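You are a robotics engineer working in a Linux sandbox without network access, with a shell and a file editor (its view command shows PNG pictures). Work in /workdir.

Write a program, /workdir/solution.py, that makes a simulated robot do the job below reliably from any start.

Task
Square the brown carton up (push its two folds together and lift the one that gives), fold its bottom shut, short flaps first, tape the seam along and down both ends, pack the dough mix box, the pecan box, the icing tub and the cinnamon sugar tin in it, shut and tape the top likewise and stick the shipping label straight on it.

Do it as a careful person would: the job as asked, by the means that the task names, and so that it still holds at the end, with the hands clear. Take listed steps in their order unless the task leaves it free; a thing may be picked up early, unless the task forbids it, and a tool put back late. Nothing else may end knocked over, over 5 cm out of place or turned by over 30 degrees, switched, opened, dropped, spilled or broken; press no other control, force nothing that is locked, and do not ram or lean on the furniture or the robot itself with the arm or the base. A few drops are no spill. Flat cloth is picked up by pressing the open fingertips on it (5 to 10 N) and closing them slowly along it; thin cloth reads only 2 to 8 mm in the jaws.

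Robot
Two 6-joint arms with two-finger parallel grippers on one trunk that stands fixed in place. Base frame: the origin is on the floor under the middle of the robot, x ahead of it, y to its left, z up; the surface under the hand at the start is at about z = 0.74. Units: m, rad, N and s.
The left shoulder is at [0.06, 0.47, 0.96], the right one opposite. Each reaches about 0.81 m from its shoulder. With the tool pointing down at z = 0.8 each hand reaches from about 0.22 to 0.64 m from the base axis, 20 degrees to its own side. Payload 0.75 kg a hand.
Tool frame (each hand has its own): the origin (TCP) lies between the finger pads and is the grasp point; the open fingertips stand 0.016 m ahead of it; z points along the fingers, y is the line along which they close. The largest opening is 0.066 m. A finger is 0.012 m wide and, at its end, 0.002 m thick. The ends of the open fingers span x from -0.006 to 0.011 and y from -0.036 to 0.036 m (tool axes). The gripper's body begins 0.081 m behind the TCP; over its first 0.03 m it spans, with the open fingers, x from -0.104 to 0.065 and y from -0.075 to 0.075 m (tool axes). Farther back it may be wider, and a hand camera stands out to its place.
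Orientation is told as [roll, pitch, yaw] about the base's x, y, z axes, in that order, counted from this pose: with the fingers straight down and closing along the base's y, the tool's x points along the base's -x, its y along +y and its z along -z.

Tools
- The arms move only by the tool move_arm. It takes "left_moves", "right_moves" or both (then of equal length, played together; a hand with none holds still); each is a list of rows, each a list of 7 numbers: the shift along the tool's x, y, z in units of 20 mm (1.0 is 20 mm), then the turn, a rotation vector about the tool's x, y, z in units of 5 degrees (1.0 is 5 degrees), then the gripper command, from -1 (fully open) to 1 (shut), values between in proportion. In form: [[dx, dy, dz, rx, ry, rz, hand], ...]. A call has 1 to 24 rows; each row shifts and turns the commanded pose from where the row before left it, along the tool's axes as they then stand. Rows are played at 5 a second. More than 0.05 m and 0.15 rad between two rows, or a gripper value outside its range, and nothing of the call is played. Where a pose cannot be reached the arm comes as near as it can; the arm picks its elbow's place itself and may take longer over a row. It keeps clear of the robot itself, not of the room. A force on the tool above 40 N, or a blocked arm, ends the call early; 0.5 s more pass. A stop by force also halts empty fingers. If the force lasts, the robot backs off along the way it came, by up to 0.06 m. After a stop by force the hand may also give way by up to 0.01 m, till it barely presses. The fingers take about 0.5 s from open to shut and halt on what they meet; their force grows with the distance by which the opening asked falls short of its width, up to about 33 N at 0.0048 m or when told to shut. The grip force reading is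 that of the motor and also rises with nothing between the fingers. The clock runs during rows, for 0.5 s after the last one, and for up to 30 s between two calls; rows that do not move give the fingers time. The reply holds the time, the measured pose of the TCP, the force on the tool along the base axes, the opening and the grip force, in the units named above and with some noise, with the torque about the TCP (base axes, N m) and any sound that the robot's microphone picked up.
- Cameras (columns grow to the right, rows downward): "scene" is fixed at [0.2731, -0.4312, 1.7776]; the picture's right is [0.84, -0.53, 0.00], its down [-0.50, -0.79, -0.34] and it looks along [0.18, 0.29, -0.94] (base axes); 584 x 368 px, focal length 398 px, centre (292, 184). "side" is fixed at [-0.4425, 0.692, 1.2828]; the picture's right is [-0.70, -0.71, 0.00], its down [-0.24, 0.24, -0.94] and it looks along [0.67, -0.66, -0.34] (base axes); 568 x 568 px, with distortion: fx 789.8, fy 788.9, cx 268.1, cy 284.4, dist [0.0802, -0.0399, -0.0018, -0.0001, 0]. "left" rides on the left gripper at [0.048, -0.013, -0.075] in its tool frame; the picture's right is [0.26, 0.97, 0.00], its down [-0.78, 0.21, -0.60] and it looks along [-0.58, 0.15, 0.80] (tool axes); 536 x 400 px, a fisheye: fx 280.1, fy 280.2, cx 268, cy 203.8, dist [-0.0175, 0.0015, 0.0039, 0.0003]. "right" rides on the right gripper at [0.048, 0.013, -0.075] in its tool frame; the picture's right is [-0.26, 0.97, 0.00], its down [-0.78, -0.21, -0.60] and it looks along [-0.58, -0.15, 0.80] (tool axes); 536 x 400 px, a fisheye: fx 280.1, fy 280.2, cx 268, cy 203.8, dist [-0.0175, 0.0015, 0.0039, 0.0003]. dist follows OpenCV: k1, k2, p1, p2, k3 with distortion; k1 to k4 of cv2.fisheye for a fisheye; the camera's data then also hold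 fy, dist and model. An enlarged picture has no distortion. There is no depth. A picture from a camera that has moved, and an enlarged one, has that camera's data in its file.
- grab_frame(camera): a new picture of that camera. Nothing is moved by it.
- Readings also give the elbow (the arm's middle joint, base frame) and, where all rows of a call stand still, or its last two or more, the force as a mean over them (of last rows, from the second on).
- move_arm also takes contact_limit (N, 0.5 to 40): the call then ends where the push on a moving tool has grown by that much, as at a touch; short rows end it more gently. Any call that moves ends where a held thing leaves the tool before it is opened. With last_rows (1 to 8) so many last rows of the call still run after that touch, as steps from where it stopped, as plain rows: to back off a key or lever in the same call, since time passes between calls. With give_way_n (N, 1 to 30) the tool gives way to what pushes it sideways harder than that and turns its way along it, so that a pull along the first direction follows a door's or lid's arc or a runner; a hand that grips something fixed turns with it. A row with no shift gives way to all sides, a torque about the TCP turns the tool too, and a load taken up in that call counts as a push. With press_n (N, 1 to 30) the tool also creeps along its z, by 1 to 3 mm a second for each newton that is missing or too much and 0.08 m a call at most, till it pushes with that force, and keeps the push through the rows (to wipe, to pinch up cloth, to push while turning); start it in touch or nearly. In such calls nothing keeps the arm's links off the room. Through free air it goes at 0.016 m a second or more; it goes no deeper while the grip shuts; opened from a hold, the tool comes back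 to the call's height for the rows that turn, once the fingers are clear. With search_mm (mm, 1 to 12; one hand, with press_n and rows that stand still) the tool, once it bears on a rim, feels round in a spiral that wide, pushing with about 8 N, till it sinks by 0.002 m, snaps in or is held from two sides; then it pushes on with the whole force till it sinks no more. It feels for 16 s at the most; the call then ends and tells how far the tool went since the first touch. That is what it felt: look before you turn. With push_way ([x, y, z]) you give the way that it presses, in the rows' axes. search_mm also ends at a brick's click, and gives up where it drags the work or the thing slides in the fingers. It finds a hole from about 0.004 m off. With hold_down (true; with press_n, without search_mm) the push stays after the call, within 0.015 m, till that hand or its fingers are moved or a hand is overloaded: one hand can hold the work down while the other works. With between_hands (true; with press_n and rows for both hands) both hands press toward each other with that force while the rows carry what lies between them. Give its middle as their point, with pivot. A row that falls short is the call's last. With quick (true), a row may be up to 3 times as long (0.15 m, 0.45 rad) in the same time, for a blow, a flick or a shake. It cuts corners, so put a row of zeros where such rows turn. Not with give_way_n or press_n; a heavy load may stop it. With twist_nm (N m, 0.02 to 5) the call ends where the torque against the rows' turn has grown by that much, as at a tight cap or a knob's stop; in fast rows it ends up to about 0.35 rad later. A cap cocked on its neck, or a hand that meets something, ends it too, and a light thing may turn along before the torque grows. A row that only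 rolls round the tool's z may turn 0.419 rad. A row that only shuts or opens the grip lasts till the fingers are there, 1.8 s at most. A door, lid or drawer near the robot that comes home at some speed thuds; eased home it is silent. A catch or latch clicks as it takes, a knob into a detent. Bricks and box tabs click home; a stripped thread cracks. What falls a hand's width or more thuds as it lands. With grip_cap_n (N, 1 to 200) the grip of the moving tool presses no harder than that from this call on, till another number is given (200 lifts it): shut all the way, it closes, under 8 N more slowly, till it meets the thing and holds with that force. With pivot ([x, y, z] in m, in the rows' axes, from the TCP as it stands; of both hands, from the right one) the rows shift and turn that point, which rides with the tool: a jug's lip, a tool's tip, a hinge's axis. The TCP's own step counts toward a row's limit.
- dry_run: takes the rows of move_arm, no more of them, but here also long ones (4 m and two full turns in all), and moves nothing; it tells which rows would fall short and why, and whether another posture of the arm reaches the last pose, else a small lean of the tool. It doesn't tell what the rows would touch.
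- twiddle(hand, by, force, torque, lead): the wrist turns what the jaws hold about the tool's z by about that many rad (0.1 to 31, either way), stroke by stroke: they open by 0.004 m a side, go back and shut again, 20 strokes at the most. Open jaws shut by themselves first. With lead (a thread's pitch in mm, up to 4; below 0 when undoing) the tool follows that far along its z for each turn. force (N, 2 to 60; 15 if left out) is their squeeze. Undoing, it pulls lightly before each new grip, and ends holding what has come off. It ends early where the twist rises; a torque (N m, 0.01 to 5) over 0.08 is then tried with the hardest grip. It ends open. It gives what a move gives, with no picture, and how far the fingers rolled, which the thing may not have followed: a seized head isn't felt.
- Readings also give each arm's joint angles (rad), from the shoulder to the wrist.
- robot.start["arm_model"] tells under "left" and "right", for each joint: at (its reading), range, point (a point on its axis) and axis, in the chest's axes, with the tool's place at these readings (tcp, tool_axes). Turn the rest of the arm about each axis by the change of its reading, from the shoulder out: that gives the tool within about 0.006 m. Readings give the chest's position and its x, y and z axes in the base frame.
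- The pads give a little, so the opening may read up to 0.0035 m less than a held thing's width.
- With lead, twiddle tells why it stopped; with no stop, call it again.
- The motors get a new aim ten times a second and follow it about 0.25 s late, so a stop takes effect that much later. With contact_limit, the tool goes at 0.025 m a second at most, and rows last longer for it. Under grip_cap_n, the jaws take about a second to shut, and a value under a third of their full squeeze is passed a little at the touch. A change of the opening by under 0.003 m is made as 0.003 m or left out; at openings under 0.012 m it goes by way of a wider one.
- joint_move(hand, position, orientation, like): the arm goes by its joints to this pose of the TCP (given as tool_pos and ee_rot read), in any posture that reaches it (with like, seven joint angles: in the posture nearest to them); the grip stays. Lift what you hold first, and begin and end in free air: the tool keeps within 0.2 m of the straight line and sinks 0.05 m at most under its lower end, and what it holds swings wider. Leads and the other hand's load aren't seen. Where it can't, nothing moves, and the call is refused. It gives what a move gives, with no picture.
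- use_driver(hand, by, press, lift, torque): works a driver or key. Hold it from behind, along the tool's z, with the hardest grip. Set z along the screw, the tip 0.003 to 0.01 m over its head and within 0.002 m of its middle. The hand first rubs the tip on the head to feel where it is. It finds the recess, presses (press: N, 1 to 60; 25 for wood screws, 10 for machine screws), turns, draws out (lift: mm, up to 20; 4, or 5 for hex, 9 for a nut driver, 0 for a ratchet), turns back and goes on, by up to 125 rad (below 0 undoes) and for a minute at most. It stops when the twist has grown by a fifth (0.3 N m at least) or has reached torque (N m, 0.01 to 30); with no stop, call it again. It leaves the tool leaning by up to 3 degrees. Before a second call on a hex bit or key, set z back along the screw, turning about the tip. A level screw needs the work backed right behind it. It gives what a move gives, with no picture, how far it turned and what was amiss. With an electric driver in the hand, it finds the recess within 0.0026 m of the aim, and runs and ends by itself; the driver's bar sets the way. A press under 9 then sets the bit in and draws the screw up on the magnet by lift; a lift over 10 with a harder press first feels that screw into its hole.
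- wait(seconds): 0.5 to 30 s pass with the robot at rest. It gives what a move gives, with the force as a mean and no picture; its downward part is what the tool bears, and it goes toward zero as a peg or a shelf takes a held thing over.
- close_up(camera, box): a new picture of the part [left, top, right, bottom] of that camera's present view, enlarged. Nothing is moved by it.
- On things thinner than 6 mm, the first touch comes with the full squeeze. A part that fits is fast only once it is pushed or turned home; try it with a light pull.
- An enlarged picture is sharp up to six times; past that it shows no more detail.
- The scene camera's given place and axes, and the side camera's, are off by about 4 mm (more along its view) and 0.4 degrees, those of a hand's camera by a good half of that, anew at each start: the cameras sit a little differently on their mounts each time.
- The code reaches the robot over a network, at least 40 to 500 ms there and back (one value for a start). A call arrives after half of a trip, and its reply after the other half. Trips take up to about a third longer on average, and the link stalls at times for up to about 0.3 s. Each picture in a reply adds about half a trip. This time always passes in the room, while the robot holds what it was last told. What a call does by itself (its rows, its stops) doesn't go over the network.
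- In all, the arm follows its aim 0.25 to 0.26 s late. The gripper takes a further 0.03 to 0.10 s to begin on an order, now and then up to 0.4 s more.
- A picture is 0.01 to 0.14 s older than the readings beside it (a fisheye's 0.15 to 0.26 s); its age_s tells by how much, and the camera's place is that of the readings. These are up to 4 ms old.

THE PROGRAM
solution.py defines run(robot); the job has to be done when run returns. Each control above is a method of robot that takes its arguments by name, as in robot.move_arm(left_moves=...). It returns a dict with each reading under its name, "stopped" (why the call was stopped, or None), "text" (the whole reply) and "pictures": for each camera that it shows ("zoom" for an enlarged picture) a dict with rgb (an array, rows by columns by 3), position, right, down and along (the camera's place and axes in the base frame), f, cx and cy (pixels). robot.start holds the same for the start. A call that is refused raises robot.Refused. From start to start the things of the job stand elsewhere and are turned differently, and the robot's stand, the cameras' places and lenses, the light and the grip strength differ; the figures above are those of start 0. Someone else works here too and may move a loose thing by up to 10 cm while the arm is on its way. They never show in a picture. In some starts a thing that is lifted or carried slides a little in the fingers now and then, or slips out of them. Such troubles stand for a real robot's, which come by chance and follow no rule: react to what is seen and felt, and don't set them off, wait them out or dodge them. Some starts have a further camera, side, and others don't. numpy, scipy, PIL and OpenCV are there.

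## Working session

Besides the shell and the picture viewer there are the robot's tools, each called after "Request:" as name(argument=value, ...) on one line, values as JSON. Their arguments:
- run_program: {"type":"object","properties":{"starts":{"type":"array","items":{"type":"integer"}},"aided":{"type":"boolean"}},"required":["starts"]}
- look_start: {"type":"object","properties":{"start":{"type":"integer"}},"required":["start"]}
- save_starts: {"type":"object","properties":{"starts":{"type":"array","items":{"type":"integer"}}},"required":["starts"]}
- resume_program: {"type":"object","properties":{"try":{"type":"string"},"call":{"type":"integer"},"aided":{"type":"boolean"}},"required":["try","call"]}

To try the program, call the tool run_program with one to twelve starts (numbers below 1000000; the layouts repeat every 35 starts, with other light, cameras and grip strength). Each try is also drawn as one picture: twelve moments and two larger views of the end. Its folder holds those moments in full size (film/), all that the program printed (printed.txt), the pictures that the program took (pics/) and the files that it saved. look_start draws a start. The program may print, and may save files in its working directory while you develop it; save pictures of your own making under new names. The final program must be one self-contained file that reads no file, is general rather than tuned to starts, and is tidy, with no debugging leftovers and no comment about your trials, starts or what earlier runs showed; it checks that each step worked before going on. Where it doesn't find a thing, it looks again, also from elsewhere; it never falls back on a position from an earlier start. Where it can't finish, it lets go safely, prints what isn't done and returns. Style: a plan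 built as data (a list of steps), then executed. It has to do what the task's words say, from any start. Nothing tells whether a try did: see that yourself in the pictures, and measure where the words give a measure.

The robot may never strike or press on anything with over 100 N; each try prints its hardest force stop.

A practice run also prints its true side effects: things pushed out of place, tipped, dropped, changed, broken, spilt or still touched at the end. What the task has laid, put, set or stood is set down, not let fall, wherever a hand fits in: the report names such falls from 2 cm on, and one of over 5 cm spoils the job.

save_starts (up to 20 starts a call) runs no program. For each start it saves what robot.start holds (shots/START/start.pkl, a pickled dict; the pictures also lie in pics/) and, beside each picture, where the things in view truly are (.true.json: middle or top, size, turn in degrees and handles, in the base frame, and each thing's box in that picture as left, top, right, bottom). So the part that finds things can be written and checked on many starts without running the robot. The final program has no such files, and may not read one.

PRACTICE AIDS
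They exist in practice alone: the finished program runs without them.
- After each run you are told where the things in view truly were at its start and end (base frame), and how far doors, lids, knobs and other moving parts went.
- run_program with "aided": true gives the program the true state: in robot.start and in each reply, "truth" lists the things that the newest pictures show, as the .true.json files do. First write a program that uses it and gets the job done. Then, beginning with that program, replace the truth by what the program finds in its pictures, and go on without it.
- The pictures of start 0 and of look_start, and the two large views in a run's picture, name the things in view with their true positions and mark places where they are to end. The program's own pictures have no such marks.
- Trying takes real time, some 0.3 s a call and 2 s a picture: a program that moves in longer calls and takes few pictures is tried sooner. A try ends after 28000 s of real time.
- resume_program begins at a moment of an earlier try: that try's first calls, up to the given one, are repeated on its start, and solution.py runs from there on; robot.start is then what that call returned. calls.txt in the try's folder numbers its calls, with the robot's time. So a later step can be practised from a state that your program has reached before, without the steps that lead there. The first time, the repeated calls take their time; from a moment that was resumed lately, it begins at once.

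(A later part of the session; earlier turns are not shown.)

```bash
cd /workdir; cat src/e2_fit.py
```

```text
# The limits of each colour's hue and depth, and how much bright light washes it out.
HUES = {'card': (-72, -42, 0.18, 0.56, 0), 'orange': (-68, -32, 0.56, 3, 0), 'yellow': (-110, -70, 0.45, 3, 0),
        'red': (-32, 15, 0.35, 3, 1), 'green': (-175, -122, 0.22, 3, 2), 'blue': (122, 168, 0.38, 3, 2)}
CROP, PITCH = 256, 0.005


class Palette:
    """Sorts the pixels of one camera by colour, measured against the grey of the table."""

    def __init__(self, views):
        rgb = np.concatenate([view.rgb[::3, ::3].reshape(-1, 3) for view in views])
        rgb = rgb[(rgb[:, 1] > np.median(rgb[:, 1])) & (rgb.max(1) < 250)]
        self.grey = np.zeros(2)
        for near in (0.2, 0.12, 0.06):
            tint = self.tint(rgb)
            neutral = np.linalg.norm(tint, axis=-1) < near
            self.grey += np.median(tint[neutral], axis=0)
        self.level = np.median(rgb[neutral, 1])
        brightest = np.max([view.rgb.max(-1) for view in views], axis=0)
        self.blind = cv2.dilate((brightest < 0.6 * self.level).astype(np.uint8), np.ones((9, 9))) > 0

    def tint(self, rgb):
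        logs = np.log(rgb + 8.0)
        return logs[..., ::2] - logs[..., 1:2] - self.grey

    def sort(self, rgb):
        rgb = cv2.GaussianBlur(rgb.astype(np.float32), (0, 0), 0.7)
        tint, light = self.tint(rgb), rgb.max(-1) / self.level
        hue, depth = np.arctan2(tint[..., 1], tint[..., 0]) / DEG, np.linalg.norm(tint, axis=-1)
        masks = {name: (hue > first) & (hue < last) & (depth * light.clip(1) ** wash > low) & (depth < high) & (light > 0.17)
                 for name, (first, last, low, high, wash) in HUES.items()}
        plain = ~np.any(list(masks.values()), axis=0)
        masks.update(card=masks['card'] & (light > 0.42), pale=plain & (light > 0.68), black=plain & (light < 0.5),
                     plain=plain, glare=(rgb.max(-1) > 232) | (light > 1.15) & (depth > 0.12))
        return masks


def evidence(view, colours):
    """For each pixel: 1 where it has one of the colours, -1 where bare ground shows, 0 where something may be in front."""
    masks, glossy = view.masks, not {'card', 'black'} & set(colours)
    wanted = np.any([masks[name] for name in colours], axis=0)
    bare = (masks['pale'] | masks['plain'] & view.fish) & ~masks['glare'] if glossy else masks['pale']
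    return wanted.astype(np.float32) - (bare & ~wanted)


class Crop:
    """The evidence of one picture round a point, as a pinhole camera that is aimed there would see it."""

    def __init__(self, view, values, point, radius):
        self.p, self.R = view.p, frame(point - view.p, x=view.R[:, 0])
        self.f = CROP / 2 * np.linalg.norm(point - view.p) / radius
        xy = (np.stack(np.meshgrid(*[np.arange(CROP)] * 2), -1) - CROP / 2) / self.f
        uv = view.project(self.p + np.dstack([xy, np.ones((CROP, CROP))]) @ self.R.T).astype(np.float32)
        self.values = cv2.remap(values, uv, None, cv2.INTER_LINEAR)
        self.ground = view.on_level(uv, TABLE)

    def cover(self, parts, signs=()):
        """The pixels that convex parts cover, each with the sign of the last part there (1 unless given)."""
        mask = np.zeros((CROP, CROP), np.float32)
        seen = (np.concatenate(parts) - self.p) @ self.R
        uv = (16 * (seen[:, :2] / np.maximum(seen[:, 2:], 0.02) * self.f + CROP / 2)).astype(np.int32)
        first = 0
        for part, sign in itertools.zip_longest(parts, signs, fillvalue=1):
            cv2.fillConvexPoly(mask, cv2.convexHull(uv[first:first + len(part)]), sign, shift=4)
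            first += len(part)
        return mask


def fit(crops, shape, guesses, steps, signs=(), pull=0):
    """The numbers for which a shape covers the most evidence, and three shares that tell how well it does.

    These are what the best picture bears out, what all of them gainsay, and the evidence that the shape leaves out.
    A pull keeps numbers that the pictures don't tell at the first guess.
    """
    def merit(x):
        parts = shape(*x)
        return sum(np.vdot(crop.cover(parts, signs), crop.values) for crop in crops) - np.sum(pull * np.abs(x - guesses[0]))

    def climb(x, scales):
        best = merit(x)
        for scale in scales:
            for _ in range(12):
                before = best
                for step in scale * np.vstack([np.diag(steps), -np.diag(steps)]):
                    tried = merit(x + step)
                    if tried > best:
                        x, best = x + step, tried
                if best == before:
                    break
        return x

    x = climb(max((climb(vec(*guess), (1, 0.5, 0.25)) for guess in guesses), key=merit), (0.12, 0.06, 0.03))
    covers = [crop.cover(shape(*x), signs) for crop in crops]
    covered = [(crop.values * cover)[cover != 0] for crop, cover in zip(crops, covers)]
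    every = np.concatenate(covered)
    return (x, max((part > 0.5).sum() / max(1, len(part)) for part in covered), (every < -0.5).sum() / max(1, np.abs(every).sum()),
            1 - (every > 0.5).sum() / max(1, sum((crop.values > 0.5).sum() for crop in crops)))


def votes(views, colours, z, region):
    """A grid of places on a level, within x and y limits, and how much the pictures speak for some colours there."""
    grid = np.stack(np.meshgrid(*(np.arange(*limits, PITCH) for limits in region), z), -1)[:, :, 0]
    return grid, sum(cv2.remap(evidence(view, colours), view.project(grid).astype(np.float32), None, cv2.INTER_LINEAR).clip(-0.3)
                     for view in views)


def spot(views, colours, z, radius, hole, region):
    """The place on a level where the pictures show the most of some colours, in a ring or a disc."""
    grid, counts = votes(views, colours, z, [(low - radius, high + radius) for low, high in region])
    n = int(radius / PITCH)
    r = PITCH * np.hypot(*np.mgrid[-n:n + 1, -n:n + 1])
    score = cv2.filter2D(counts, -1, np.where(r < hole, -3.0, r < radius))[n:-n, n:-n]
    return grid[n:-n, n:-n].reshape(-1, 3)[cv2.GaussianBlur(score, (0, 0), 1 + n / 4).argmax()]


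def laid(blocks, z):
    """The shape of a rigid thing on a level: its parts for a place and a heading."""
    parts = [block.corners() for block in blocks]

    def shape(x, y, facing):
        R = np.array([heading(facing), heading(facing + 90), UP])
        return [part @ R + (x, y, z) for part in parts]
    return shape
```

```bash
cd /workdir; cat src/e3_eyes.py
```

```text
BOARD, DECK = TABLE + 0.005, 0.833
LENS, GAZE = vec(0.048, 0, -0.075), vec(-0.27, 0, 0.96)
SURVEY_SPOTS = (0.43, -0.3), (0.43, 0.12), (0.75, -0.1)


class Thing:
    """A rigid thing: its size, where it may be, the blocks that fill it, and the colours and blocks that it is known by."""

    def __init__(self, name, size, colours, grounds, blocks=None, shown=None, signs=(), headings=(-30, 0, 30), limits=(0.3, 0.42)):
        self.name, self.size, self.colours, self.grounds = name, vec(*size), colours, grounds
        self.signs, self.headings, (self.least, self.most) = signs, headings, limits
        self.round = size[0] == size[1]
        self.blocks = blocks or [Block(size[2] / 2 * UP, size, drum=self.round)]
        self.shown = shown or self.blocks


class Good(Thing):
    """A thing to be packed, with its weight, its waiting place on the robot's deck and its berth in the carton."""

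    def __init__(self, name, size, colour, weight, waiting, berth, shown=None):
        grounds = (BOARD, ((0.2, 0.6), (-0.1, 0.48))), (DECK, ((-0.12, 0.17), (-0.2, 0.2)))
        super().__init__(name, size, (colour,), grounds, shown=shown, headings=(0,) if size[0] == size[1] else (-60, 0, 60))
        self.weight, self.waiting, self.berth = weight, vec(*waiting, DECK), berth


GOODS = (Good('dough mix box', (0.11, 0.052, 0.068), 'yellow', 2, (0.09, -0.06), (-0.045, -0.037)),
         Good('pecan box', (0.09, 0.046, 0.052), 'green', 1, (-0.04, 0.06), (0.05, 0.04)),
         Good('icing tub', (0.054, 0.054, 0.058), 'blue', 1, (0.09, 0.06), (0.058, -0.037),
              [Block(0.054 * UP, (0.055, 0.055, 0.008), drum=True)]),
         Good('cinnamon sugar tin', (0.046, 0.046, 0.07), 'red', 1, (-0.04, -0.06), (-0.055, 0.04)))
FLAT = Thing('carton', (0.281, 0.41, 0.012), ('card',), [(TABLE, ((0.25, 0.65), (-0.5, 0.05)))],
             [Block(0.006 * UP, (0.281, 0.402, 0.011)), Block(0.006 * UP, (WALL, 0.411, 0.011))])
FEEDER = Thing('label feeder', (0.118, 0.12, 0.075), ('black',), [(TABLE, ((0.42, 0.75), (-0.12, 0.35)))],
               [Block(0.0375 * UP, (0.118, 0.12, 0.075)), Block((-0.026, 0, 0.075), (0.114, 0.076, 0))], signs=(1, -1), limits=(0.5, 0.25))
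GUN_BLOCKS = [Block((0.0365, 0.008, 0.029), (0.11, 0.11, 0.05), drum=True), Block((-0.087, -0.017, 0.029), (0.132, 0.02, 0.034)),
              Block((0.125, -0.04, 0.029), (0.07, 0.05, 0.058))]
GUN = Thing('tape gun', (0.31, 0.13, 0.058), ('orange', 'red'), [(TABLE, ((0.3, 0.7), (-0.85, -0.3))), (TABLE, ((0.2, 0.7), (-0.45, 0.15)))],
            GUN_BLOCKS, GUN_BLOCKS[:2], headings=range(-180, 180, 30), limits=(0.42, 0.42))


def around(point, radius):
    return [(value - radius, value + radius) for value in point[:2]]


def locate(thing, views, level, region, known=None):
    """The foot and the heading of a thing on a level, within x and y limits or where it was known to be; None if it isn't seen."""
    def tried(foot, headings):
        crops = [Crop(view, values, vec(*foot[:2], height), 0.8 * reach) for view, values in zip(views, evidences)]
        steps = 0.08 * reach, 0.08 * reach, 10 * (not thing.round)
        return fit(crops, laid(thing.shown, level), [(*foot[:2], a) for a in headings], steps, thing.signs)

    height, reach = level + 0.8 * thing.size[2], np.linalg.norm(thing.size)
    evidences = [evidence(view, thing.colours) for view in views]
    fits = [tried(spot(views, thing.colours, height, 0.58 * thing.size[:2].min(), 0.032 * (-1 in thing.signs), region), thing.headings)]
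    if known and known[0][2] == level:
        fits.append(tried(known[0], known[1:]))
    x, seen, gainsaid, _ = max(fits, key=lambda result: result[1] - 2 * result[2])
    if seen < 0.6 or gainsaid > 0.25: log('  ', thing.name, x, '%.2f %.2f' % (seen, gainsaid))
    return (vec(*x[:2], level), x[2]) if seen > thing.least and gainsaid < thing.most else None


def reading_direction(view, middle, guess):
    """The heading, near a guess, that runs square to the printed lines of a white sheet round a point."""
    grid = np.stack(np.meshgrid(*[np.arange(-0.06, 0.06, 0.0004)] * 2, 0), -1)[:, :, 0]
    uv = view.project(middle + grid).astype(np.float32)
    grey = cv2.remap(view.rgb[..., 1], uv, None, cv2.INTER_CUBIC)
    paper = cv2.morphologyEx(cv2.remap(view.masks['pale'].astype(np.uint8), uv, None, cv2.INTER_NEAREST), cv2.MORPH_CLOSE, np.ones((13, 13)))
    ink = cv2.morphologyEx(grey, cv2.MORPH_BLACKHAT, np.ones((13, 13))) * cv2.erode(paper, np.ones((5, 5)))

    def sharpness(facing):
        rows = cv2.warpAffine(ink.astype(np.float32), cv2.getRotationMatrix2D((150, 150), facing, 1), ink.shape).sum(0)
        return np.sum((rows[3:] - rows[:-3]) ** 2)

    return max(guess + np.arange(-25, 25, 0.25), key=sharpness)


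def fit_sleeve(crops, prior):
    def sleeve(x, y, facing, angle):
        return Sleeve((x, y), facing, np.clip(angle, 1, 140), prior.beyond)

    guesses = [(*prior.at(along)[:2], prior.facing, angle) for along in (0, -0.06, 0.06) for angle in (90, 45, 5)]
    x, *shares = fit(crops, lambda *x: [wall.corners() for wall in sleeve(*x).walls()], guesses, (0.02, 0.02, 8, 10))
    return sleeve(*x), *shares


def fit_carton(crops, prior):
    def carton(x, y, facing, *angles):
        return Carton((x, y, prior.c[2]), facing, np.clip(angles, -90, 95))

    def shape(shear, *numbers):
        box = carton(*numbers)
        skew = np.eye(3) + np.tan(shear * DEG) * np.outer(box.v, box.u)
        return [(block.corners() - box.c) @ skew + box.c for block in box.walls() + box.flaps()]

    guesses = [(0, *prior.c[:2], prior.facing + turned, *prior.angles.values()) for turned in (0, -20, 20)]
    guesses.append((0, *prior.c[:2], prior.facing, 30, 30, 30, 30))
    x, *shares = fit(crops, shape, guesses, (4, 0.02, 0.02, 8, 16, 16, 16, 16), pull=vec(8, 0, 0, 0, 8, 8, 8, 8))
    return carton(*x[1:]), *shares


class Eyes:
    """Finds the things of the job, and keeps the arms' picture of the room up to date."""

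    def __init__(self, arms):
        self.arms, self.room, self.cameras = arms, arms.room, Cameras(arms)
        self.places, self.edge, self.views, self.labelled = {}, None, [], False

    def park(self, *hands):
        for hand in hands:
            self.arms.travel(hand, PARK)

    def survey(self):
        """Look at the table from several postures, learn how far hands and cameras are from their readings, and take stock."""
        arms, cameras = self.arms, self.cameras
        self.room['unknown'] = [Block((0.45, 0, 0.79), (0.7, 1.6, 0.12)), Block((0.8, 0, 0.95), (0.36, 1.6, 0.6))]
        self.park(*arms.hands)
        shots = [cameras.shoot('scene', vec(x, y, TABLE), 0.2) for x, y in SURVEY_SPOTS]
        for hand in arms.hands:
            for q in SURVEY:
                arms.travel(hand, q)
                shots.append(cameras.shoot(hand.name))
            self.park(hand)
        shots.append(cameras.shoot('right'))
        self.shots = shots
        if not cameras.calibrate(shots):
            raise Unfinished('the pictures do not agree with each other')
        views = [cameras.develop(shot) for shot in shots]
        grid, pale = votes(views, ('pale', 'card'), TABLE, ((0.15, 0.45), (-0.6, 0.4)))
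        self.edge = grid[0, 3 + np.argmax(pale.mean(0)[6:] - pale.mean(0)[:-6]), 0]
        self.furnish()
        for thing in (FLAT, GUN, FEEDER, *GOODS):
            self.find(thing, arms.right if thing in (FLAT, GUN) else arms.left, *thing.grounds, views=views)
        self.note_board()
        del self.room['unknown']

    def note_board(self):
        middle = np.mean([self.places[good.name][0] for good in GOODS], axis=0)
        self.room['board'] = [Block(-0.003 * UP, (0.21, 0.16, 0.005)).moved(middle, self.places[GOODS[0].name][1] - 3)]

    def furnish(self):
        """Put the table into the room, and keep the arms from its far part, where the leaflet stands."""
        self.room['table'] = [Block((self.edge + 0.5, 0, TABLE - 0.1), (1.02, 3, 0.2))]
        self.room['leaflet'] = [Block((self.edge + 0.62, 0, 0.85), (0.4, 1.6, 0.9), turn(vec(0, 1, 0), 20))]

    def peek(self, hand, point, distance, sides):
        """A picture of a point by a hand's camera, from the first of some sides that the arm can look from."""
        def path(side, lean, more):
            R = frame(leaning(heading(side), lean), x=heading(side))
            return [holding(point, R, OPEN, offset=LENS + (distance + more) * GAZE)]

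        self.arms.enter(self.arms.choose(hand, path, choices(sides, (35, 50, 20, 65), (0, 0.05, -0.05)), gap=0.04))
        return self.cameras.look(hand.name)

    def find(self, thing, hand, *grounds, views=None):
        """Locate a thing on the first of some grounds that shows it; where none does, a hand looks from elsewhere."""
        for side in (None, 180, 180 - 50 * hand.side, 180 + 50 * hand.side):
            for level, region in grounds:
                middle, radius = vec(*np.mean(region, axis=1), level), np.ptp(region, axis=1).max() / 2 + thing.size.max() / 2
                try:
                    near = self.cameras.look(hand.name) if side is None and not views else side and self.peek(
                        hand, middle, 0.32, (side, side + 25, side - 25, 90 * hand.side))
                except Unfinished:
                    continue
                pictures = [near, self.cameras.look('scene', middle, radius)] if near else views
                found = locate(thing, pictures, level, region, self.places.get(thing.name))
                if found:
                    return self.note(thing, *found)
        raise Unfinished('the %s is not to be seen' % thing.name)

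    def note(self, thing, foot, facing):
        self.places[thing.name] = foot, facing
        self.room[thing.name] = [block.moved(foot, facing) for block in thing.blocks]
        return foot, facing

    def again(self, thing, hand):
        """Locate a thing where it was last seen, or else anywhere that it may have got to."""
        foot = self.places[thing.name][0]
        return self.find(thing, hand, (foot[2], around(foot, 0.12)), *thing.grounds)

    def watch(self, point, radius, free):
        """Pictures of a point from above and by both hands; those that are free look from their own sides."""
        self.park(*free)
        views = self.views = [self.cameras.look('scene', point, radius)]
        for hand in self.arms.hands:
            if hand in free and not len(hand.load):
                with contextlib.suppress(Unfinished):
                    views.append(self.peek(hand, point, 0.46, hand.side * vec(130, 115, 145)))
            elif np.linalg.norm(hand.p + hand.R @ LENS - point) > 0.24 and not len(hand.load):
                views.append(self.cameras.look(hand.name))
        crops = [Crop(view, evidence(view, ('card', 'orange')), point, 1.1 * radius) for view in views]
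        for crop in crops:
            before_brown = (crop.ground[..., 0] < self.edge) | (crop.ground[..., 1] > 0.2)
            crop.values[before_brown & (crop.values > 0)] = 0
        return crops, views

    def carton(self, free, *priors):
        """The carton seen anew, lying or standing, as the one of some earlier states that suits the pictures best."""
        crops, views = self.watch(np.mean([prior.middle() for prior in priors], axis=0), max(prior.RADIUS for prior in priors), free)
        fits = [(fit_sleeve if isinstance(prior, Sleeve) else fit_carton)(crops, prior) for prior in priors]
        found, seen, gainsaid, missed = min(fits, key=lambda result: 2 * result[2] + result[3])
        for f in fits: keep(type(f[0]).__name__, views, np.r_[f[0].c[:2], f[0].facing, f[0].angle if isinstance(f[0], Sleeve) else list(f[0].angles.values())], *f[1:])
        if any(not hand.weight for hand in free) and (seen < 0.3 or gainsaid > (0.3 if self.labelled else 0.15) or missed > 0.36):
            raise Unfinished('the carton is not to be seen as it should be')
        return found

    def packed(self, box, good):
        """Whether the last look at the open carton showed one of the goods in it."""
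        opening = [box.c + (CUBE * (HALF_WIDE, HALF_LONG, 0)) @ box.R.T]
        crops = [Crop(view, view.masks[good.colours[0]].astype(np.float32), box.c, 0.18) for view in self.views]
        log('   packed', good.name, [crop.values[crop.cover(opening) > 0].mean() for crop in crops])
        return any(crop.values[crop.cover(opening) > 0].mean() > 0.012 for crop in crops)

    def taped(self, box):
        """Whether the last look at the carton showed tape without a gap, along the seam and down the left end."""
        track = [box.at(min(run, HALF_LONG), 0, 0.003 - max(0, run - HALF_LONG)) for run in np.arange(-0.115, 0.152, 0.005)]
        grid = np.array(track)[:, None] + np.linspace(-0.065, 0.065, 14)[:, None] * box.v
        warmer = np.full(len(track), -1.0)
        for view in self.views:
            logs = np.log(cv2.GaussianBlur(view.rgb.astype(np.float32), (0, 0), 0.7) + 8)
            warmth = cv2.remap(logs[..., 0] - logs[..., 2], view.project(grid).astype(np.float32), None, cv2.INTER_LINEAR)
            shown = (grid[:, 0, 2] > box.c[2]) | (unit(view.p - track[-1]) @ box.u > 0.3)
            warmer[shown] = np.maximum(warmer, np.percentile(warmth, 85, axis=1) - np.median(warmth, axis=1))[shown]
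        log('   seam', ''.join('%d' % np.clip(10 * v, 0, 9) for v in warmer))
        return np.convolve(np.abs(warmer) < 0.2, np.ones(3)).max() < 3

    def label_on_feeder(self):
        known = self.places[FEEDER.name]
        return bool(locate(FEEDER, [self.cameras.look('scene', known[0], 0.2)], TABLE, around(known[0], 0.12), known))

    def label(self, box, edge, droop):
        """The middle of the label's near end and its heading, as it lies on the carton or droops over it; None if it isn't there."""
        def shape(x, y, facing, droop):
            ahead, aside = heading(facing), 0.039 * heading(facing + 90)
            bends = np.cumsum([vec(x, y, edge[2])] + [0.0385 * leaning(-ahead, 90 - part * droop) for part in (0.75, 1, 1.1)], axis=0)
            return [np.array([a - aside, a + aside, b - aside, b + aside]) for a, b in zip(bends, bends[1:])]

        middle = np.concatenate(shape(*edge[:2], box.facing - 90, droop)).mean(0)
        view = self.cameras.look('scene', middle, 0.15)
        facing = reading_direction(view, middle, box.facing - 90)
        crop = Crop(view, view.masks['pale'].astype(np.float32) - (view.masks['card'] | view.masks['orange']), middle, 0.1)
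        before_carton = crop.cover([box.c + (CUBE * (HALF_WIDE - 0.005, HALF_LONG - 0.005, WALL / 2) - WALL / 2 * UP) @ box.R.T])
        crop.values = np.minimum(crop.values, before_carton)
        x, seen, gainsaid, _ = fit([crop], shape, [(*edge[:2], facing, droop)], (0.008, 0.008, 0, droop / 8), pull=vec(3e4, 3e4, 0, 20))
        keep('label', [view], x, seen, gainsaid)
        return (vec(*x[:2], edge[2]), facing) if seen > 0.2 and gainsaid < 0.15 else None
```

```bash
cd /workdir; sed -n 1,330p src/f_steps.py
```

```text
# The angle opened, the left hand's lean, the part of the carton's shift that is done, the push and the right hand's press.
UNFOLDING = np.array([(14, 24, 0, 21, -1), (24, 34, 0.2, 17, -1), (36, 45, 0.6, 13, -1), (48, 55, 0.9, 10, -1),
                      (60, 55, 1, 8, 2), (75, 55, 1, 5, 6), (90, 55, 1, 5, 13), (104, 55, 1, 5, 20)])
# Where along a fold a hand may push the flat carton, and how it leans and turns.
FLANKS = choices((0, -0.025, -0.1, 0.1), (20, 14, 30, 45), (0, 20, -20, 40)) + choices((0, -0.05, -0.1, 0.1, -0.13), (0,), (90, -90))
ATTEMPTS = 7
GAPING, FACING, WAITING_HEADING = 9, 48, -30
GUN_WEIGHT, GUN_DROOP, GUN_SEARCH = 4, 6, (0.011, -0.022, 0.033, -0.044, 0.022)
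GUN_SWAY = 0.0003  # How far the roller gives way sideways for each newton that it is pressed down with.
PADS = vec(0.004, 0, 0.009)
GUN_GRIP, GUN_ROLLER, GUN_SLANT = vec(-0.040, -0.017, -0.002), vec(0.142, -0.051, 0), 60
LABEL_GRIP, LABEL_ACROSS = vec(-0.069, 0, 0.077), -0.038
LABEL_PITCHES, LABEL_DROOP = (25, 30, 35, 40, 45), 11
BESIDE = dict(ignore=('carton', 'table'), gap=0.01)
LAYING = dict(ignore=('flaps',), touch=('carton',), gap=0.005)
GUN_BALLS = np.array([(11, 8, 0, 29), (62, 8, 0, 29), (36, 34, 0, 29), (36, -18, 0, 29), (100, -28, 0, 26),
                      (136, -43, 0, 24), (-90, -17, 0, 17), (-138, -17, 0, 17)]) / 1000


def unfolding(angle):
    return [np.interp(angle, UNFOLDING[:, 0], column) for column in UNFOLDING.T[1:]]


def shifted(sleeve, shifts, angle):
    """Where the carton is at an angle, if it is shifted to the right once while it is low and once while it is high."""
    return sleeve.slid(-(unfolding(angle)[1] * shifts[0] + np.interp(angle, (55, 95), (0, shifts[1]))) * sleeve.u)


def outer_tip(hand):
    """The fingertip of an open hand that is the farther from the other hand, in the tool's frame."""
    return TIP + vec(0, hand.side * 0.033, 0)


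def tip(hand):
    return hand.p + hand.R @ outer_tip(hand)


def pad(hand, sleeve, point, lean, force=0, down=0, yaw=0):
    """The pose in which an open hand's outer fingertip is at a point beside the lying carton, and pushes toward it."""
    R = turn(UP, yaw) @ frame(leaning(hand.side * sleeve.u, lean), y=sleeve.u)
    return holding(point, R, OPEN, -hand.side * force * sleeve.u - down * UP, outer_tip(hand))


def gun_grasp(slant):
    """The tool's axes in the tape gun's, for fingers that slant toward the roller."""
    return frame(vec(np.sin(slant * DEG), 0, -np.cos(slant * DEG)), x=vec(1, 0, 0))


def label_grasp(skew, side, pitch):
    """The tool's axes in a level frame whose x runs along the label, away from its held end."""
    return turn(vec(0, 1, 0), pitch) @ frame(heading(skew), y=side * UP)


class Job:
    """The steps of the job."""

    def __init__(self, robot):
        self.arms = Mover(robot)
        self.left, self.right = self.arms.hands
        self.eyes = Eyes(self.arms)
        self.room, self.park = self.arms.room, self.eyes.park
        self.attempt, self.place, self.floor, self.across, self.track = 0, None, {}, 0, 0.008
        self.box, self.expected, self.seen, self.holding_shut = None, [], False, False
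        self.held, self.gun_place, self.taped, self.label_hold = {}, None, False, None

    def carry_out(self, steps):
        """Do the steps of one stage; after a mishap, draw back and begin the stage anew. Returns the last mishap, if all fails."""
        for self.attempt in range(ATTEMPTS):
            try:
                if self.attempt:
                    self.withdraw()
                for action, *arguments in steps:
                    action(self, *arguments)
                return None
            except (Unfinished, self.arms.robot.Refused) as error:
                mishap = error
                print('Setback: %s.' % error)
                failed(error)
        return mishap

    def free_hands(self):
        return [self.right] if self.holding_shut else self.arms.hands

    def withdraw(self):
        """Stop pushing, let go of the carton, and draw the hands back and up, except one that keeps the flaps shut."""
        arms, self.seen = self.arms, False
        arms.play({hand: [Pose(hand.p, hand.R, hand.goal.grip)] * 2 for hand in self.free_hands()})
        for hand in self.free_hands():
            if hand.weight and hand.width < 0.012:
                hand.carry()
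            if hand.p[2] > 1.08:
                continue
            if not len(hand.load) and hand.goal.grip > jaw(0.02):
                arms.grip(hand, jaw(hand.width + 0.018), grip_cap_n=200)
            ends = [hand.goal.but(0.09 * unit(UP - back * hand.R[:, 2])) for back in ((0, 1) if hand.weight else (1, 3, 0))]
            arms.go(hand, max(ends, key=lambda end: min(0.1, hand.chain.nearest(end.p, end.R, hand.q)[1])), step=0.01)

    def move(self, *arguments, **options):
        self.seen = False
        stopped = self.arms.move(*arguments, **options)
        if stopped:
            raise Unfinished('a move was stopped: ' + stopped)

    def go(self, hand, way, **options):
        self.move(**{hand.name: way}, **options)

    def model(self, box, angles=()):
        """Put the carton into the room, with what is known of its flaps."""
        if angles:
            box.angles.update(angles)
        self.box, self.room['carton'], self.room['flaps'] = box, box.walls(), box.flaps()
        return box

    def look(self, *hands):
        """See how the carton lies or stands, unless nothing has been done since the last look."""
        if not self.seen:
            self.model(self.eyes.carton(hands or self.free_hands(), self.box, *self.expected))
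            self.seen, self.expected = True, []
        return self.box

    def approach(self, plan):
        """Take up the first poses of the planned ways; plan anew till a look from there finds the carton unmoved."""
        for last in (False, False, True):
            self.look()
            ways = plan()
            note('approach', *ways)
            self.arms.enter(*ways)
            if last or not ways or self.eyes.carton((), self.box).near(self.box):
                return ways
            self.seen = False

    def survey(self):
        self.eyes.survey()
        foot, facing = self.eyes.places[FLAT.name]
        self.box = Sleeve(foot + 0.085 * heading(facing + 90), facing, 2)
        self.place = np.clip(self.eyes.edge + 0.1, 0.39, 0.45), -0.184

    def on_fold(self, sleeve, across, angle, lean=20, force=0, down=0):
        """The right hand's pose at the fold that rises: its tip in the crease, or under it if the carton gaped already."""
        under = 0.018 * (sleeve.angle > GAPING)
        along, up = folds(angle)[2] + under * vec(min(0.36, 1 / np.tan(angle * DEG)), -1)
        return pad(self.right, sleeve, sleeve.at(along, up + 0.004 + self.floor[self.right], across), lean, force, down)

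    def firmest(self, sleeve, across):
        """The hardest push that both arms can exert on the outer folds."""
        return min(hand.most(point, sleeve.u) for hand, point in zip(self.arms.hands, sleeve.outer_folds(across)))

    def backstop(self, across, sleeve, shifts, first, yaw):
        """The left hand's way: down beside the left fold, and along with it while it leans away from the rising wall."""
        def pose(sleeve, angle, up=0, force=0):
            lean = max(first, unfolding(angle)[0] * (angle > GAPING))
            inward, rise = 0.066 * heading(lean)[:2] * (np.cos(yaw * DEG), 1)
            held_off = max(0, inward - (rise - 0.002) / np.tan(angle * DEG) + 0.004 / np.sin(angle * DEG)) * (angle > GAPING)
            return pad(self.left, sleeve, sleeve.at(0.12 + held_off, up + self.floor[self.left], across), lean, min(force, most), 0, yaw)

        now, most = max(2, sleeve.angle), self.firmest(sleeve, across)
        return ([pose(sleeve, now, up).but(out * sleeve.u) for out, up in ((0.012, 0.09), (0.012, 0.01), (0.008, 0))]
                + [pose(sleeve, now, -0.001, force) for force in (4, unfolding(now)[2])]
                + [pose(shifted(sleeve, shifts, g), g, np.interp(g, (14, 24, 48, 60), (0, 0.0035, 0.0035, 0.006)), force)
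                   for g, _, _, force, _ in UNFOLDING if g > now])

    def lifter(self, across, sleeve, shifts, first):
        """The right hand's way: down beside the right fold, and up along its arc."""
        def pose(force=0):
            return self.on_fold(sleeve, across, now, first if now <= GAPING else 20, min(force, most))

        now, most = sleeve.angle if sleeve.angle > GAPING else (1.7, 2.1, 1.3)[self.attempt % 3], self.firmest(sleeve, across)
        return ([pose().but(up * UP - out * sleeve.u) for out, up in ((0.012, 0.08), (0.012, 0.004), (0.009, 0))]
                + [pose(4), pose(unfolding(now)[2])]
                + [self.on_fold(shifted(sleeve, shifts, g), across, g, first if g < 20 else 20, min(force, most), down)
                   for g, _, _, force, down in UNFOLDING if g > now])

    def openings(self, sleeve):
        """The merit of the best ways to open a lying carton, shifted clear of the feeder as it rises, and these ways."""
        arms, best = self.arms, (-np.inf, None)
        feeder = np.concatenate([block.corners() for block in self.room[FEEDER.name]])
        needed = max([0, sleeve.c[1] + 0.08] + [0.13 + p[2] - p @ sleeve.u for p in feeder - sleeve.c if abs(p @ sleeve.v) < 0.15])
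        for cost, across, middle, more in sorted((cost + 4 * middle + 0.04 * max(0, 21 - self.firmest(sleeve, across)) ** 2, across, middle, more)
                                                 for cost, across, middle, more in choices((0, -0.025, 0.025), (0, 0.03, 0.06, 0.09), (0, 0.04))):
            if best[0] > 3.3 - 1.5 * cost:
                break
            shared = across, sleeve, (middle, max(0, needed - middle) + more)
            rights = arms.ways(self.right, self.lifter, [(c, *shared, lean) for c, lean in ((0, 20), (0.8, 16))], **BESIDE)
            options = [(c + yaw / 60, *shared, lean, yaw) for c, lean, yaw in choices((24, 34, 16, 45, 8, 55), (0, 15, 30))]
            lefts = rights and arms.ways(self.left, self.backstop, options, **BESIDE)
            if lefts and lefts[0].merit + rights[0].merit - cost > best[0]:
                best = lefts[0].merit + rights[0].merit - cost, (lefts[0], rights[0])
        return best

    def flank(self, hand, track, across, lean, yaw):
        """A hand's way down beside an outer fold of the flat carton, along with it through a track, and up again."""
        def pose(sleeve, out=0, up=0, force=0):
            fold = sleeve.outer_folds(across)[int(hand is self.right)] + (0.004 - 0.003 * hand.side + self.floor[hand]) * UP
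            return pad(hand, sleeve, fold + hand.side * (out + 0.004 * (not lean)) * sleeve.u + up * UP, lean, force, 0, yaw)

        return ([pose(track[0], 0.014, 0.085), pose(track[0], 0.014, 0.006), pose(track[0], 0.009)]
                + [pose(sleeve, force=4) for sleeve in track] + [pose(track[-1], 0.014, 0.002), pose(track[-1], 0.014, 0.085)])

    def slidings(self):
        """Ways that slide and turn the flat carton to where it opens better; none if it lies well as it is."""
        box, best = self.box, (self.openings(self.box)[0] + 0.3, ())
        room = min(0.012, self.clearance(box.walls()) - 0.002)
        for cost, facing, nearer, aside in sorted(choices((4, 9, -1), (0.03, 0.06, 0, -0.02), (0, -0.02, 0.02, -0.04, 0.04, 0.06))):
            if best[0] > 3.2 - cost:
                break
            track = [box.slid(part * vec(-nearer, aside, 0), part * (facing - box.facing)) for part in np.linspace(0, 1, 6)]
            if (self.firmest(track[-1], 0) < 18 or track[-1].outer_folds(-0.07)[:, 0].min() < self.eyes.edge
                    or min(self.clearance(sleeve.walls()) for sleeve in track) < room):
                continue
            ways = [self.arms.ways(hand, self.flank, [
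                (cost + 0.3 * (abs(across) > 0.05) + 0.3 * (not lean), hand, track, across, lean, hand.side * yaw)
                for cost, across, lean, yaw in FLANKS
                if box.outer_folds(across)[int(hand is self.right), 0] > self.eyes.edge + 0.025], **BESIDE) for hand in self.arms.hands]
            if all(ways):
                merit = self.openings(track[-1])[0] - cost + 0.3 * (ways[0][0].merit + ways[1][0].merit - 4)
                best = max(best, (merit, (ways[0][0], ways[1][0])), key=lambda entry: entry[0])
        return best[1]

    def feel_table(self, ways, hands):
        """Lower both hands beside the folds, and learn at what readings some of them meet the table."""
        self.move(*(way.poses[1] for way in ways), step=0.015)
        self.arms.settle(*self.arms.hands)
        for hand in hands:
            self.floor[hand] = np.inf
            while tip(hand)[2] - TABLE < self.floor[hand] - 0.001 and self.floor[hand] > -0.02:
                self.floor[hand] = tip(hand)[2] - TABLE
                self.arms.feel(hand, -UP, 0.024)
                log('   floor', hand.name, '%.1f' % (1000 * (tip(hand)[2] - TABLE)))
            if not -0.02 < self.floor[hand] < 0.008:
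                raise Unfinished('the table is not felt beside the carton')

    def line_up(self):
        """Bring the flat carton to where both arms can push its folds firmly."""
        for _ in range(3):
            self.floor = dict.fromkeys(self.arms.hands, 0)
            ways = self.look().angle <= GAPING and self.approach(self.slidings)
            if not ways:
                return
            self.feel_table(ways, self.arms.hands)
            paths = [self.flank(*way.option) for way in ways]
            self.move(*(path[2] for path in paths), step=0.005)
            self.move(*(path[3:-2] for path in paths), step=0.005, spin=1.5)
            see('slid', None)
            self.move(*(path[-2:] for path in paths), step=0.01)
            self.expected, self.box = [self.box], ways[0].option[1][-1]

    def unfold(self):
        """Push the two outer folds together, and lift the one that gives till the carton is past square."""
        def plan():
            found = self.openings(self.box)[1]
            if not found:
                raise Unfinished('there is no room for the hands at the folds')
            return found

        arms, left, right = self.arms, self.left, self.right
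        self.floor = dict.fromkeys(arms.hands, 0)
        ways = self.approach(plan)
        flat = self.box.angle <= GAPING
        self.feel_table(ways, arms.hands[:1 + flat])
        paths = self.backstop(*ways[0].option), self.lifter(*ways[1].option)
        self.move(*(path[2] for path in paths), step=0.005)
        arms.settle(right, within=0.001)
        self.move(*(path[3:5] for path in paths), step=0.003)
        self.across, span = ways[0].option[0], np.linalg.norm(tip(left) - tip(right))
        see('pushed', 'scene', self.box.middle(), 0.3)
        for k in range(5, len(paths[0])):
            self.move(*(path[k] for path in paths), step=0.004 if k < 8 else 0.006, spin=1.5)
            if k in (6, 9): see('k%d %.4f' % (k, np.linalg.norm(tip(left) - tip(right)) - span), None)
            if flat and k == 6 and np.linalg.norm(tip(left) - tip(right)) > span - 0.004:
                self.move(*([pose.but(push=path[3].push) for pose in path[6:2:-1]] for path in paths), step=0.005)
                raise Unfinished('the fold does not give')
        self.box = self.box.slid((right.p - self.on_fold(self.box, self.across, UNFOLDING[-1, 0]).p) @ self.box.u * self.box.u)
        self.room['carton'] = Sleeve(self.box.c, self.box.facing, UNFOLDING[-1, 0]).walls()

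    def overbend(self):
        """Bend the opened carton further and hold it there, so that it springs back to square."""
        left, right, u = self.left, self.right, self.box.u

        def pose(angle, down=0, force=0):
            return self.on_fold(self.box, self.across, angle, force=force, down=down)

        self.go(right, pose(UNFOLDING[-1, 0], 28, 2), step=0.004)
        self.go(left, left.goal.but(0.04 * u + 0.1 * UP, push=NO_PUSH), step=0.012)
        self.park(left)
        self.go(right, [pose(angle, down, 2) for angle, down in ((112, 20), (120, 14), (128, 10), (135, 10))], step=0.005)
        self.arms.wait(10 + 5 * min(self.attempt, 2))
        see('held', None)
        self.go(right, [pose(angle, 4) for angle in (125, 112, 100)] + [pose(90)], step=0.008)
        self.go(right, [pose(90).but(0.025 * UP - 0.01 * u), pose(90).but(0.07 * UP - 0.02 * u)], step=0.008)
        if not 84 < self.look().angle < 100:
            raise Unfinished('the carton is not square')

    def stand_up(self):
        """Take the lying carton by its uppermost near flap, and stand it on its far end at its place."""
        arms, hand = self.arms, self.right
        if isinstance(self.look(), Carton):
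            return
        goal = Carton((*self.place, TABLE + WALL + self.box.beyond), FACING)

        def path(skew, side, aside, first, last):
            def pose(point, pitch, swung, grip):
                R = turn(UP, swung) @ turn(u, pitch) @ frame(turn(UP, skew) @ v, y=-side * UP)
                return holding(point, R, grip)

            sleeve = self.box
            u, v, (along, up) = sleeve.u, sleeve.v, folds(sleeve.angle)[2:].mean(0)
            edge, end = sleeve.at(along + aside, up + 0.004, -0.098), goal.at(aside, HALF_WIDE, FLAP / 2)
            poses = [pose(edge - 0.06 * v + 0.09 * UP, first, 0, OPEN), pose(edge - 0.055 * v + 0.02 * UP, first, 0, OPEN),
                     pose(edge, first, 0, OPEN), pose(edge + 0.004 * v + 0.02 * UP, first, 0, SHUT)]
            for part, back, height, tilt, pitch, swung in ((0.15, 0, 0.235, 0.3, 42, 0), (0.3, 0, 0.26, 0.6, 60, 0),
                                                           (0.45, 0, 0.265, 0.8, 80, 0.1), (0.8, 0.07, 0.235, 1, last + 6, 0.7)):
                point = vec(*(edge + (end - edge) * part)[:2], TABLE + height + tilt * sleeve.beyond) - back * goal.v
                poses.append(pose(point, pitch, swung * (FACING - sleeve.facing), SHUT))
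            foot = vec(*goal.at(aside, -HALF_WIDE)[:2], TABLE)
            poses += [pose(foot + turn(goal.u, -tilt) @ (end - foot) + up * UP, last + 0.3 * tilt, FACING - sleeve.facing, SHUT)
                      for tilt, up in ((20, 0.012), (14, 0.002), (7, 0.002), (0, 0.008))]
            clear = poses[-1].but(0.048 * UP, grip=OPEN)
            return poses + [clear, clear.but(0.03 * UP - 0.05 * goal.v)]

        options = choices((15, 25, 5, -10, 35), (1, -1), (-0.01, -0.04, 0.03), (25, 35), (91, 87, 83, 79))
        way, = self.approach(lambda: [arms.choose(hand, path, options, ignore=('carton',))])
        self.expected = [goal]
        self.park(self.left)
        arms.settle(hand, within=0.003)
        self.go(hand, way.poses[1:3], step=0.015)
        self.go(hand, way.poses[3], step=0.005)
        arms.grip(hand, SHUT)
        see('pinch', None)
```

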